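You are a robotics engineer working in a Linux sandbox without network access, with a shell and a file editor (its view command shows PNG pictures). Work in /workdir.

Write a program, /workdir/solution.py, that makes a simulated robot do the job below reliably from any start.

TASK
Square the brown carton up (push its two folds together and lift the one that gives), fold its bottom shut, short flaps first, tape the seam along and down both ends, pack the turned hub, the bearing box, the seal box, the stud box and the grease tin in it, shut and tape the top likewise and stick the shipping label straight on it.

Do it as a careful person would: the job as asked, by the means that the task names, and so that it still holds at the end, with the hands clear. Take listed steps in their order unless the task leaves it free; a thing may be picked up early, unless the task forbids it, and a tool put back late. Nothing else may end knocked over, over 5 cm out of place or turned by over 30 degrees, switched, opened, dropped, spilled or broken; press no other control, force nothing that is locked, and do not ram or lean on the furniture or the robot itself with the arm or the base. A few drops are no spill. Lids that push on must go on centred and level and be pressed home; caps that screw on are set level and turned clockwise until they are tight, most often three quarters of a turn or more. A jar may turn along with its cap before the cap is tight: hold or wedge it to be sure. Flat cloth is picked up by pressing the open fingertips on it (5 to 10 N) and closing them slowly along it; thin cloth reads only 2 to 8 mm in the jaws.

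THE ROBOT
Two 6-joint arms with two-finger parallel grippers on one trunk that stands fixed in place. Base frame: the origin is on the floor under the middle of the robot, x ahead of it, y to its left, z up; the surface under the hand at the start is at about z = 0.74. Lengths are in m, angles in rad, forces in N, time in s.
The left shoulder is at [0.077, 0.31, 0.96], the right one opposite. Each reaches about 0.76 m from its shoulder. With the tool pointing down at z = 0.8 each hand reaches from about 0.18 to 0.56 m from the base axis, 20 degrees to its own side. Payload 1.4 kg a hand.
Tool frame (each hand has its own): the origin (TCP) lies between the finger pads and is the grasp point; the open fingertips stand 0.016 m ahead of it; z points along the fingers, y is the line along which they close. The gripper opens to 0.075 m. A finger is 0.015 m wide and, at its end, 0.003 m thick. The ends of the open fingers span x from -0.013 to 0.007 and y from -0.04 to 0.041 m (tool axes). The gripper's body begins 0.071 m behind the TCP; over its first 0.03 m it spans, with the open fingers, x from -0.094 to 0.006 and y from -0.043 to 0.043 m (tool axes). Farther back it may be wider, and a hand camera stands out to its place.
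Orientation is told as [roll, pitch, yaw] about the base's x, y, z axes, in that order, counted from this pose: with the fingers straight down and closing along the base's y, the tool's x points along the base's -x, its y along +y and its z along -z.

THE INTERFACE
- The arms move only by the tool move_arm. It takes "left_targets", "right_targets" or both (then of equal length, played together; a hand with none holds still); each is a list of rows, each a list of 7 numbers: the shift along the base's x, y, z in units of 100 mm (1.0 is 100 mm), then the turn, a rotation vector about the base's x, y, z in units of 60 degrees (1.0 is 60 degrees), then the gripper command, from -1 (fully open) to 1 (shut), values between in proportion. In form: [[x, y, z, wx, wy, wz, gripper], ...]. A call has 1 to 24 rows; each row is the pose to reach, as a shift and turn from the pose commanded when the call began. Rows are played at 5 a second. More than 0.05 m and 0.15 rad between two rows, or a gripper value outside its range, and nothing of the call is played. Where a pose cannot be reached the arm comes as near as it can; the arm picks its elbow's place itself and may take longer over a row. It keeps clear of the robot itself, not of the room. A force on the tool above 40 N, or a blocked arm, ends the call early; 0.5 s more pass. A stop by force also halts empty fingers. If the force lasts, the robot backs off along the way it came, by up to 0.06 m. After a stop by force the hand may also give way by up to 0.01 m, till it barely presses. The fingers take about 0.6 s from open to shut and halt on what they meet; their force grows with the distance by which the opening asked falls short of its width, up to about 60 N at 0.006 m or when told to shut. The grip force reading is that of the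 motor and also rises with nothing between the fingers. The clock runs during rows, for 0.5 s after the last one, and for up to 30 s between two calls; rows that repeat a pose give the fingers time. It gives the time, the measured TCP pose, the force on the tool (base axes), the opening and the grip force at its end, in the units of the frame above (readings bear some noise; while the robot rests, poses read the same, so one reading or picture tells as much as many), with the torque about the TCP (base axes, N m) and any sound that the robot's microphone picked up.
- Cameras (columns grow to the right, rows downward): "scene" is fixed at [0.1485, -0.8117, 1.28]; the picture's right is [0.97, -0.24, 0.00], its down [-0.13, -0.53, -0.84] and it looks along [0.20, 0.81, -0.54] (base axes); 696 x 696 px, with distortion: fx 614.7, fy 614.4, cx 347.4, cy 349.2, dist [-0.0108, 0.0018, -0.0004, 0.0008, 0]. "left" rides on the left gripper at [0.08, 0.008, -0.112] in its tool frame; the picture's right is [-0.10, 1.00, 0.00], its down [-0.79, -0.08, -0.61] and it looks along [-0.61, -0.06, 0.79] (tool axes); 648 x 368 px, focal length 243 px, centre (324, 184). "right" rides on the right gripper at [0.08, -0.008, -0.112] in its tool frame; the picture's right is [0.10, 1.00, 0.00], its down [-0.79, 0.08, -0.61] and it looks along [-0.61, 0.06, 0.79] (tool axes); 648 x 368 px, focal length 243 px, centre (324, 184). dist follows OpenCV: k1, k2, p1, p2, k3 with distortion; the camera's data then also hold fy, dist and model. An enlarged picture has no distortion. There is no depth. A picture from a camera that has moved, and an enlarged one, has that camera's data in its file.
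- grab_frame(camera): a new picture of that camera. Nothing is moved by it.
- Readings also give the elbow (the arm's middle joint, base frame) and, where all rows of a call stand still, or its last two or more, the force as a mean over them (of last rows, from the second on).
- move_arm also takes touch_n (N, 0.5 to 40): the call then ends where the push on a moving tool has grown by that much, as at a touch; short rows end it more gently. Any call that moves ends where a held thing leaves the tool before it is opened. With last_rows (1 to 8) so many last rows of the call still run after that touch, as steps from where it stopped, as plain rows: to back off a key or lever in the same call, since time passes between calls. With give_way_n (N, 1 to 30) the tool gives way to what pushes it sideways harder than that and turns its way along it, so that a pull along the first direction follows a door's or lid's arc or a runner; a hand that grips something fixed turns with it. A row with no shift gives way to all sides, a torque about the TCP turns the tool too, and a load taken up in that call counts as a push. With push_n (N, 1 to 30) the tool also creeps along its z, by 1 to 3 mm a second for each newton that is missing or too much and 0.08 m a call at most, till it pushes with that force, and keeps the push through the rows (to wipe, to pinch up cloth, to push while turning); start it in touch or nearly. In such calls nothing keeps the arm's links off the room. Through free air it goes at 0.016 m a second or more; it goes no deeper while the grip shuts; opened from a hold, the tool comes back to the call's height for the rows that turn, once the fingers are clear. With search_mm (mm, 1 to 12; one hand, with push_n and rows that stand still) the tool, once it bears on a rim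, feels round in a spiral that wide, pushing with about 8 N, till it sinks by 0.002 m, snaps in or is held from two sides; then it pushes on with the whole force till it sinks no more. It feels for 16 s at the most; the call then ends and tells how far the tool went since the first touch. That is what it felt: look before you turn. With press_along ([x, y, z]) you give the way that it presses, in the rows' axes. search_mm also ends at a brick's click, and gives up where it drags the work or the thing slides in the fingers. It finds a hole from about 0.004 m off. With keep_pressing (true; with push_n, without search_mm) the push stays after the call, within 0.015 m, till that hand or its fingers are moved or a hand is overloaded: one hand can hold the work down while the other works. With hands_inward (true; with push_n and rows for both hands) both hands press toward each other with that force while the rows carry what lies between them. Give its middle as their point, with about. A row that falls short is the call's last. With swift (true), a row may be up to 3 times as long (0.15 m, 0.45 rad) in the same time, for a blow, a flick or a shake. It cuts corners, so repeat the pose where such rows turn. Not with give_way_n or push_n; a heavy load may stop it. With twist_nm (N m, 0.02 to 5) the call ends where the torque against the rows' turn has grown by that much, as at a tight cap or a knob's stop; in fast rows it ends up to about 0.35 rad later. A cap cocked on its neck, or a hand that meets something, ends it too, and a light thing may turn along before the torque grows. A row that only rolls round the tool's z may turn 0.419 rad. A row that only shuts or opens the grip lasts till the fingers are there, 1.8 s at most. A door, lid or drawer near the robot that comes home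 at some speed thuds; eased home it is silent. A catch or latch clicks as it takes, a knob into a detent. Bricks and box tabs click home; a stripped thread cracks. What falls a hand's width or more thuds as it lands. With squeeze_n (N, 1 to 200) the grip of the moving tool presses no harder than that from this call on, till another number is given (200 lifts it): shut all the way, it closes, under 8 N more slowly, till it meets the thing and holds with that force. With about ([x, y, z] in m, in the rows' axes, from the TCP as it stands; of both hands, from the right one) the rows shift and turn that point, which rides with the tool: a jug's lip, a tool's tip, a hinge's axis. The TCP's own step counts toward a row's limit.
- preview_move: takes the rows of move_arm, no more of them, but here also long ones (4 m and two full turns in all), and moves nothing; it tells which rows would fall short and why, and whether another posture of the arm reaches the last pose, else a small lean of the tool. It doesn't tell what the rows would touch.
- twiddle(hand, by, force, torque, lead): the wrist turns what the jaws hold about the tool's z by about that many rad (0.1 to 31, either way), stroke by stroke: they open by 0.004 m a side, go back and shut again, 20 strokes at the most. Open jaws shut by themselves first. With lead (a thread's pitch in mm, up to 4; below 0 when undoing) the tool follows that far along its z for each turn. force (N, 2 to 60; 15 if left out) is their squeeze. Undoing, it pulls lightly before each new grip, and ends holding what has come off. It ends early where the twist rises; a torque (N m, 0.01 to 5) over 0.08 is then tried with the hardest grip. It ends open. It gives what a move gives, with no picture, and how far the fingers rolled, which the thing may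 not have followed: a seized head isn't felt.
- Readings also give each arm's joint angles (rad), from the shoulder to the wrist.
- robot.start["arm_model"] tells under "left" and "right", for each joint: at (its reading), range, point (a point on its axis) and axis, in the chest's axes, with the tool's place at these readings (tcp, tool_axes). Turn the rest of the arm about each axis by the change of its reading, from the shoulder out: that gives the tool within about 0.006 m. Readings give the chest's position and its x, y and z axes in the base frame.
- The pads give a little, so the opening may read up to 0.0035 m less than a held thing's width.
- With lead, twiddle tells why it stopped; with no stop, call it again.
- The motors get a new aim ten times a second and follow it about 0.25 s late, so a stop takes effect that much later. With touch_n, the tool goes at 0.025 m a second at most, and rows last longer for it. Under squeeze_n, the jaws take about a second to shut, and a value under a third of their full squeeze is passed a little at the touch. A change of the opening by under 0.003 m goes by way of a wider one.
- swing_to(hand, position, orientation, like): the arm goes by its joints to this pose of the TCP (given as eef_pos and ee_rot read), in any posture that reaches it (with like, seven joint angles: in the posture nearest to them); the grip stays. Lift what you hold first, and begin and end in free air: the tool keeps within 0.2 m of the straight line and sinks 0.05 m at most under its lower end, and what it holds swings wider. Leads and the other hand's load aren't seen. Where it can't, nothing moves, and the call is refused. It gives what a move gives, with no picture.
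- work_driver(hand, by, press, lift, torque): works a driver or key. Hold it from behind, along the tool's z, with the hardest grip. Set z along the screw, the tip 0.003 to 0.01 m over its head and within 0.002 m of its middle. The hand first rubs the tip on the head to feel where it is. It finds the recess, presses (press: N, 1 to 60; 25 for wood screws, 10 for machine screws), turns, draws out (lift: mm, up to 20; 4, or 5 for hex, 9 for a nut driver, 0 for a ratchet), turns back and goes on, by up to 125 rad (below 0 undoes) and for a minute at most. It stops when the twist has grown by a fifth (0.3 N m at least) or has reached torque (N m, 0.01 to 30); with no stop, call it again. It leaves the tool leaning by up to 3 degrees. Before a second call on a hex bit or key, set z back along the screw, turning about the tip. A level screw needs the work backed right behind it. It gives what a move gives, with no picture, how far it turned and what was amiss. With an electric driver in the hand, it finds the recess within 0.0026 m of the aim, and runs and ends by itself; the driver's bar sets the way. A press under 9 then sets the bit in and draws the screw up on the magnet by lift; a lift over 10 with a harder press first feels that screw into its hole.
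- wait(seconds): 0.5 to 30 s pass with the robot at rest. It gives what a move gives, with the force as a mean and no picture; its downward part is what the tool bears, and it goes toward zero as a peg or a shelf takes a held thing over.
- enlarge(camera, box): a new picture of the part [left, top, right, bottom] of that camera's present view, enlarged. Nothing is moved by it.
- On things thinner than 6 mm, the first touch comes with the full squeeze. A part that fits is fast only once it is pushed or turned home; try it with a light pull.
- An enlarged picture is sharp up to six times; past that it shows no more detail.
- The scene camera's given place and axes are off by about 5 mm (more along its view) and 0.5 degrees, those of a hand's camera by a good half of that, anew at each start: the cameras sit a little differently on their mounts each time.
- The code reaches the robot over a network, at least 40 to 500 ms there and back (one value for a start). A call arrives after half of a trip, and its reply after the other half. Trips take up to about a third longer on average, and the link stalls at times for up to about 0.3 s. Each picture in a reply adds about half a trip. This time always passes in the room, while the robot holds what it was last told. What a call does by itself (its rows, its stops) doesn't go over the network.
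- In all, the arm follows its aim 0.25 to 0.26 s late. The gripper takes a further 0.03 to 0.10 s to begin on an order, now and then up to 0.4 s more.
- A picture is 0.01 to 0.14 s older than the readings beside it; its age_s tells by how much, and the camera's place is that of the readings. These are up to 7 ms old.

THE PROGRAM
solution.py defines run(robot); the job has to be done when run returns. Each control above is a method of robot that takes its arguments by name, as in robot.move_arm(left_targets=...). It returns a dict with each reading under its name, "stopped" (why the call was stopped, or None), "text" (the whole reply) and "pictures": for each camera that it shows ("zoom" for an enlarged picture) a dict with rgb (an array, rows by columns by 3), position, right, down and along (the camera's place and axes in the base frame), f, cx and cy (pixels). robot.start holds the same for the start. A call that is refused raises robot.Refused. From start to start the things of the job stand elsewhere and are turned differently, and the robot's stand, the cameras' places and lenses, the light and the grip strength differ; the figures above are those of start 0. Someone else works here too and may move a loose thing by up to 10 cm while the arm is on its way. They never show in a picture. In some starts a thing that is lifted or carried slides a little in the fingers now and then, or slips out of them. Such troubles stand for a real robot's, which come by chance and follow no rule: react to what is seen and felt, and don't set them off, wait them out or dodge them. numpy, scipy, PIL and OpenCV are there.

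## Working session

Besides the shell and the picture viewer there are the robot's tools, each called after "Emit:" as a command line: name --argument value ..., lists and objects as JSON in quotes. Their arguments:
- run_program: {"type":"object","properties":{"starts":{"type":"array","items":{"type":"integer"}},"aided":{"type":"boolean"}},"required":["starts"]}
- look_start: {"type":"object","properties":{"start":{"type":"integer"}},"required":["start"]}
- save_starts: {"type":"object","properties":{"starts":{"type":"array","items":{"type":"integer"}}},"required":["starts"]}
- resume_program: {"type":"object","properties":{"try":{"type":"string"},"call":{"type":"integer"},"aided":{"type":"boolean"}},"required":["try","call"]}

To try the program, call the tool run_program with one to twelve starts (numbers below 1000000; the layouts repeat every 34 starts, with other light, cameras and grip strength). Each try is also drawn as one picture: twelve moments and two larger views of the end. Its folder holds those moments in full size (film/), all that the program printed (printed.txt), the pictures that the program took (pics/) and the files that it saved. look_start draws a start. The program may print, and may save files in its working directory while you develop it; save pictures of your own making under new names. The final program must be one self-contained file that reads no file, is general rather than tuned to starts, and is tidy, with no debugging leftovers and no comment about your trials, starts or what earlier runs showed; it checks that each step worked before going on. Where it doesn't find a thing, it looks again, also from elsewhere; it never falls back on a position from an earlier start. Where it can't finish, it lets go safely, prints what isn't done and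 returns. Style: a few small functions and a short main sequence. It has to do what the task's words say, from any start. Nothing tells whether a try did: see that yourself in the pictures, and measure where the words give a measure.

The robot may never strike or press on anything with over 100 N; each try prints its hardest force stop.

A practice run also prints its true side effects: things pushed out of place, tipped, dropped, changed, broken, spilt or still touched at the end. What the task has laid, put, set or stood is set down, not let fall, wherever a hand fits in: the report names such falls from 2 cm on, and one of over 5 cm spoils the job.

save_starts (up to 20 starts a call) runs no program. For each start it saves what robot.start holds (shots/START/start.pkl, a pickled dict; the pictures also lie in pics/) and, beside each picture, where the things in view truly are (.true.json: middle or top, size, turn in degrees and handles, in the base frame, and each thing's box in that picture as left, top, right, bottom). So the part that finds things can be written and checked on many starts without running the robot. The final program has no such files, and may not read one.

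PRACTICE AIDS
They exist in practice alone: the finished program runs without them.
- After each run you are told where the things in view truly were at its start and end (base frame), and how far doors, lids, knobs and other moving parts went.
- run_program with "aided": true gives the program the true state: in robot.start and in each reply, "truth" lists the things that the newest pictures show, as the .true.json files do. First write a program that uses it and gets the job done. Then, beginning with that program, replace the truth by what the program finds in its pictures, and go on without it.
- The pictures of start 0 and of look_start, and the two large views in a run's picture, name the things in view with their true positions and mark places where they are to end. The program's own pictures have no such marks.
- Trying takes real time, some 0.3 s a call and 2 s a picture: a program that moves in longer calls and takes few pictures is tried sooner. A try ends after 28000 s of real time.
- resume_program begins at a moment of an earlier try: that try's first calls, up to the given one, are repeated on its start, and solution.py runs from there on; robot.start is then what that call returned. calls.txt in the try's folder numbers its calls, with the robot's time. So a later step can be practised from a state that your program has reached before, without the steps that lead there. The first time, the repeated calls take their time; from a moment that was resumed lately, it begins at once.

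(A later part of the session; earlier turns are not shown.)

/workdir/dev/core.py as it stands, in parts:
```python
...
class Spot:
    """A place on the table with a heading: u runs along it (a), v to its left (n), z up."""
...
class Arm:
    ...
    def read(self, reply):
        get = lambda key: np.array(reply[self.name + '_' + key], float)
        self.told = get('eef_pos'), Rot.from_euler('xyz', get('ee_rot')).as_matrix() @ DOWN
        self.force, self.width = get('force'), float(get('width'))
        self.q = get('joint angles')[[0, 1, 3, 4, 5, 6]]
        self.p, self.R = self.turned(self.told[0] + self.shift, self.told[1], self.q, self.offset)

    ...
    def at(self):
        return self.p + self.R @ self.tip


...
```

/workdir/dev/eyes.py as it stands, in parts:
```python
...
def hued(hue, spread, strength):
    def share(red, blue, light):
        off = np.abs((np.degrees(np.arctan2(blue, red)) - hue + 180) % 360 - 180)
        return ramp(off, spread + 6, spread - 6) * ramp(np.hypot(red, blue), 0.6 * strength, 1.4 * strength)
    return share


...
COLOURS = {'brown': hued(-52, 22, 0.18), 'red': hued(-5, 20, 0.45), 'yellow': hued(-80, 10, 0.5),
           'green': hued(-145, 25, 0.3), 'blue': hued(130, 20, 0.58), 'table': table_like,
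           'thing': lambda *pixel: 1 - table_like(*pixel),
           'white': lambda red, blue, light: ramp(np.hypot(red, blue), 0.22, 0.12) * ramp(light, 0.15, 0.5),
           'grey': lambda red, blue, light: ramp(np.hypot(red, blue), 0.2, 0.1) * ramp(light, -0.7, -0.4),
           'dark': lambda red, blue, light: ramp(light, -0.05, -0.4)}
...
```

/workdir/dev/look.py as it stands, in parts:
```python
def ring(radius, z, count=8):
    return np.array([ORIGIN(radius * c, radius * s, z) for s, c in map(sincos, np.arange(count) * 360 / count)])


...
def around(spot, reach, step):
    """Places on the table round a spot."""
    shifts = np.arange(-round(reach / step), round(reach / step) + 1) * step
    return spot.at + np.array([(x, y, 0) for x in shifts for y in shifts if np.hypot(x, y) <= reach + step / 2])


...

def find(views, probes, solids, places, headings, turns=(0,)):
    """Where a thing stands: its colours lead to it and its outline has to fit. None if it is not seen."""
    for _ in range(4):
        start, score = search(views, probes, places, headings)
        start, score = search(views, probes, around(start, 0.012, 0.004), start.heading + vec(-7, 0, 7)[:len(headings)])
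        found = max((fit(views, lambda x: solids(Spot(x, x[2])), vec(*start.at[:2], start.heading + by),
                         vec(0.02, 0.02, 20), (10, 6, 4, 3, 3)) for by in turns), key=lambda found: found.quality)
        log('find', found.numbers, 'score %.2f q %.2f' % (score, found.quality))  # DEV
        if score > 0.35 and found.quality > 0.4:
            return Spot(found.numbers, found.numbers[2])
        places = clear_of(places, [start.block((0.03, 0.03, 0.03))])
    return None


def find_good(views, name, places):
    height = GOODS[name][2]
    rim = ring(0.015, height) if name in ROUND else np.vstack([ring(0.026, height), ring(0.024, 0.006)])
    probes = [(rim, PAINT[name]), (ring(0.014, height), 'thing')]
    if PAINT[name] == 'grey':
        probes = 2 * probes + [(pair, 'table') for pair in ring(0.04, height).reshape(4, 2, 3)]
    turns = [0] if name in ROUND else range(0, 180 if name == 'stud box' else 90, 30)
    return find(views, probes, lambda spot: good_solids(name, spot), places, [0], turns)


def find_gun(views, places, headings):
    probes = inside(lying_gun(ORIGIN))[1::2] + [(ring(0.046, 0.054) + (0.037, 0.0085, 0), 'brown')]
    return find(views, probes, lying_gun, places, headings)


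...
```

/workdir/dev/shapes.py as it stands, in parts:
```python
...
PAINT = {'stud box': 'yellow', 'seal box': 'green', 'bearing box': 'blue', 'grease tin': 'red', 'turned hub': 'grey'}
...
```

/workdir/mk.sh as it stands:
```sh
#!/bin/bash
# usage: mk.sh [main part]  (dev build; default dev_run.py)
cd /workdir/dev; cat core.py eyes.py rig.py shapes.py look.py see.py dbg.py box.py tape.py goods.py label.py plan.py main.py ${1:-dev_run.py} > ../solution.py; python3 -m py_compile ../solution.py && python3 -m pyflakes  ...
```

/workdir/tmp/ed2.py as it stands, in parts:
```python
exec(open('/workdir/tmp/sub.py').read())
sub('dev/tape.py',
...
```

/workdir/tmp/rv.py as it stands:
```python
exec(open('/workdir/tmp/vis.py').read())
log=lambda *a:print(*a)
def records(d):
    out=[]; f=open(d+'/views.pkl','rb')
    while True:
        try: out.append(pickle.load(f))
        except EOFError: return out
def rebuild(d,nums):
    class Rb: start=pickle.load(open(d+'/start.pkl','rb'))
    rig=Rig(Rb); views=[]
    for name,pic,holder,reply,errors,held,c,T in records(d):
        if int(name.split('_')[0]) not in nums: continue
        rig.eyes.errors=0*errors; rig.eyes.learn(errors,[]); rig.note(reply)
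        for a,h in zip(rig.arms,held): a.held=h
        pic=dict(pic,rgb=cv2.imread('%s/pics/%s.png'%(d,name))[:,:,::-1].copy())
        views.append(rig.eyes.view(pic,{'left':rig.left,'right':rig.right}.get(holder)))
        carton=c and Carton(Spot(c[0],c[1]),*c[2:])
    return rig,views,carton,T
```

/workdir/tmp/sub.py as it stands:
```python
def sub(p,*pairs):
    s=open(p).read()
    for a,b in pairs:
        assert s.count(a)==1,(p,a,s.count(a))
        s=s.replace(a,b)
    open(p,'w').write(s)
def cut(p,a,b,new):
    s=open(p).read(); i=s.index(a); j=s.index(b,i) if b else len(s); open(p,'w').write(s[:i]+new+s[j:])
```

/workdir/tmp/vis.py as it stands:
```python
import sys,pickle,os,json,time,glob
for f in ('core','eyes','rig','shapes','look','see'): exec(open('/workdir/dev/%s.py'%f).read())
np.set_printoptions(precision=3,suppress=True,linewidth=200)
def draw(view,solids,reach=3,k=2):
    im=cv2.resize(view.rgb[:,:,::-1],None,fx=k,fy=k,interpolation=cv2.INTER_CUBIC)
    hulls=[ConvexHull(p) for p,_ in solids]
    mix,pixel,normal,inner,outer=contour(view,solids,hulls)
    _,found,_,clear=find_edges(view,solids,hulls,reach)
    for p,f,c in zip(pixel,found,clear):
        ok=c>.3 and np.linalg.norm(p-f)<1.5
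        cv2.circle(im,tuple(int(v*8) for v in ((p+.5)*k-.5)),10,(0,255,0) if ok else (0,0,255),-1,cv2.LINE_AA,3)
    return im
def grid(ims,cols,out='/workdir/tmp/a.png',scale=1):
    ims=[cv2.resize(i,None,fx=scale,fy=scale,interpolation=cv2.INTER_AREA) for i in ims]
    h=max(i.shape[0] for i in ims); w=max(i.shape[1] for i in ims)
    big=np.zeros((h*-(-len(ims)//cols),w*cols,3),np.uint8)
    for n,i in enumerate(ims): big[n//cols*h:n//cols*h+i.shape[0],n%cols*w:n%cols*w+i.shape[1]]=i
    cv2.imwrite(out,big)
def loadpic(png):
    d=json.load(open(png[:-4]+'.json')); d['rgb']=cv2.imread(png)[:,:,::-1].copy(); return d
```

View /workdir/tmp/a.png

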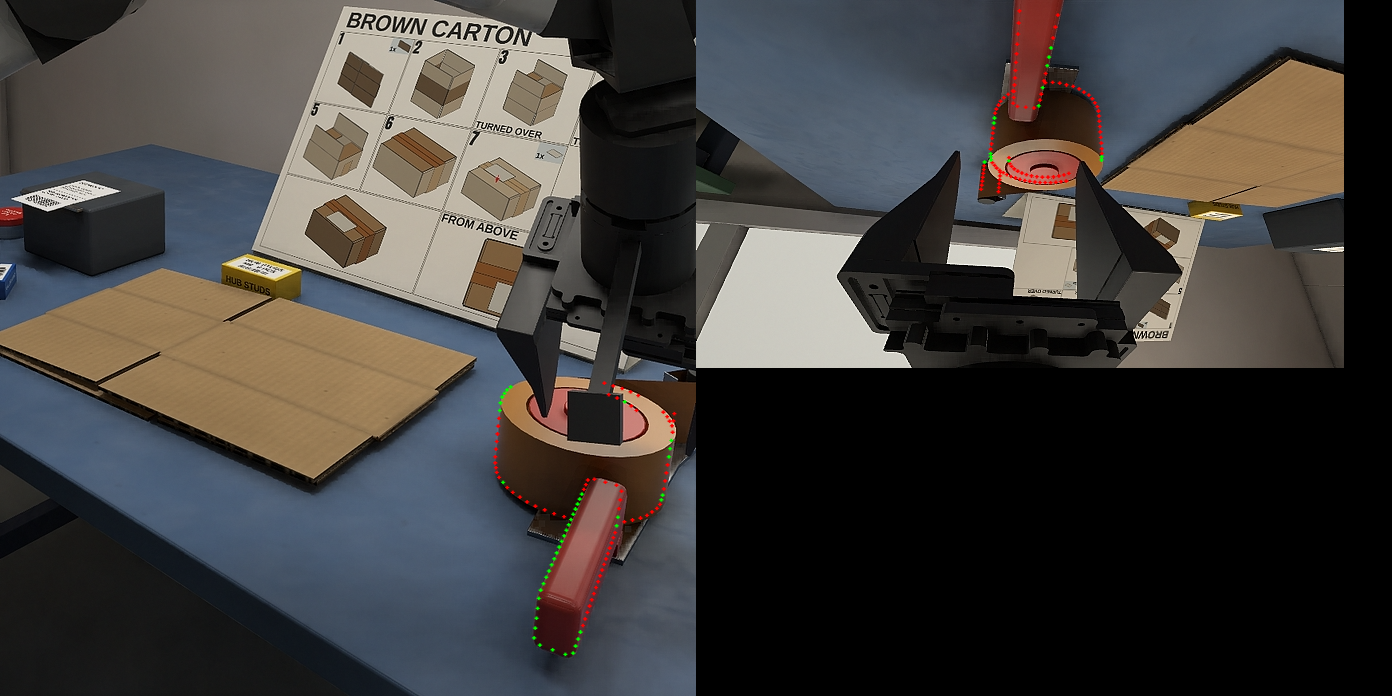

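```bash
cd /workdir && cat > tmp/h2.py <<'EOF'
exec(open('/workdir/tmp/rv.py').read())
import re
log=lambda *a:L.append(a)
for d in ('runs/060_start72','runs/060_start68','runs/060_start85','runs/060_start93','runs/061_start75'):
    recs=records(d); tr=open(d+'/trace.txt').read()
    pairs=[(int(a[0][:3]),int(b[0][:3])) for a,b,c in zip(recs,recs[1:],recs[2:]) if 'zoom' in a[0] and 'right' in b[0] and b[2]=='right' and 'left' not in c[0] and not len(a[5][1]) and 'red tape gun' in b[7]]
    for p in pairs[:3]:
        t=[r for r in recs if r[0].startswith('%03d'%p[1])][0][7]['red tape gun']; g=Spot(t['centre'],t['yaw']); o=[]
        for s in (.45,.33,.25):
            COLOURS['red']=hued(-5,20,s); L=[]
            rig,views,c,T=rebuild(d,p); f=find_gun(views,around(g,.13,.015),g.heading+np.arange(-45,46,15))
            o.append(L[0][-1]+' e%d,%d,%d'%(*((L[0][1][:2]-g.at[:2])*1000),L[0][1][2]-g.heading))
        print(d[5:],p,*o,sep=' | ')
EOF
python3 tmp/h2.py | sed 's/0\././g; s/score //g'
```

```text
060_start68 | (25, 26) | .49 q .41 e-3,-2,0 | .53 q .41 e-3,-2,0 | .59 q .42 e-3,-2,0
060_start68 | (50, 51) | .66 q .55 e-5,1,-5 | .66 q .53 e-5,1,-5 | .66 q .54 e-5,1,-5
060_start68 | (339, 340) | .52 q .56 e-3,-1,0 | .54 q .56 e-3,-1,0 | .54 q .54 e-3,-1,0
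060_start85 | (25, 26) | .81 q .55 e0,-2,0 | .81 q .55 e0,-2,0 | .81 q .54 e0,-2,0
060_start85 | (52, 53) | .61 q .46 e4,-1,0 | .61 q .44 e3,-1,-1 | .61 q .44 e2,-4,0
060_start93 | (335, 336) | .60 q .53 e-9,-12,0 | .62 q .51 e-9,-12,0 | .62 q .51 e-9,-12,0
060_start93 | (430, 431) | .48 q .50 e-11,-14,-1 | .49 q .50 e-11,-14,-1 | .49 q .47 e-11,-14,0
060_start93 | (440, 441) | .55 q .52 e-10,-14,0 | .57 q .50 e-10,-14,0 | .57 q .51 e-11,-13,-1
061_start75 | (289, 290) | .53 q .55 e-1,-8,0 | .55 q .54 e-1,-8,0 | .55 q .51 e-1,-8,0
061_start75 | (385, 386) | .45 q .49 e-1,-7,0 | .47 q .48 e-1,-7,0 | .47 q .48 e-1,-7,0
061_start75 | (400, 401) | .51 q .54 e-1,-8,0 | .53 q .52 e-1,-8,0 | .53 q .51 e-1,-8,0
```

```bash
cd /workdir && python3 - <<'EOF'
exec(open('/workdir/tmp/sub.py').read())
sub('dev/look.py',("def find(views, probes, solids, places, headings, turns=(0,)):","def find(views, probes, solids, places, headings, turns=(0,), least=0.3):"),
("if score > 0.35 and found.quality > 0.4:","if score > 0.33 and found.quality > least:"),
("""    if PAINT[name] == 'grey':
        probes = 2 * probes + [(pair, 'table') for pair in ring(0.04, height).reshape(4, 2, 3)]
""","""    plain = PAINT[name] == 'grey'
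    if plain:
        probes = 2 * probes + [(pair, 'table') for pair in ring(0.04, height).reshape(4, 2, 3)]
"""),
("places, [0], turns)","places, [0], turns, 0.42 if plain else 0.3)"))
EOF
./mk.sh; cp -r dev old/dev_2020
```

```text
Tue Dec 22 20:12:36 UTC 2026
```

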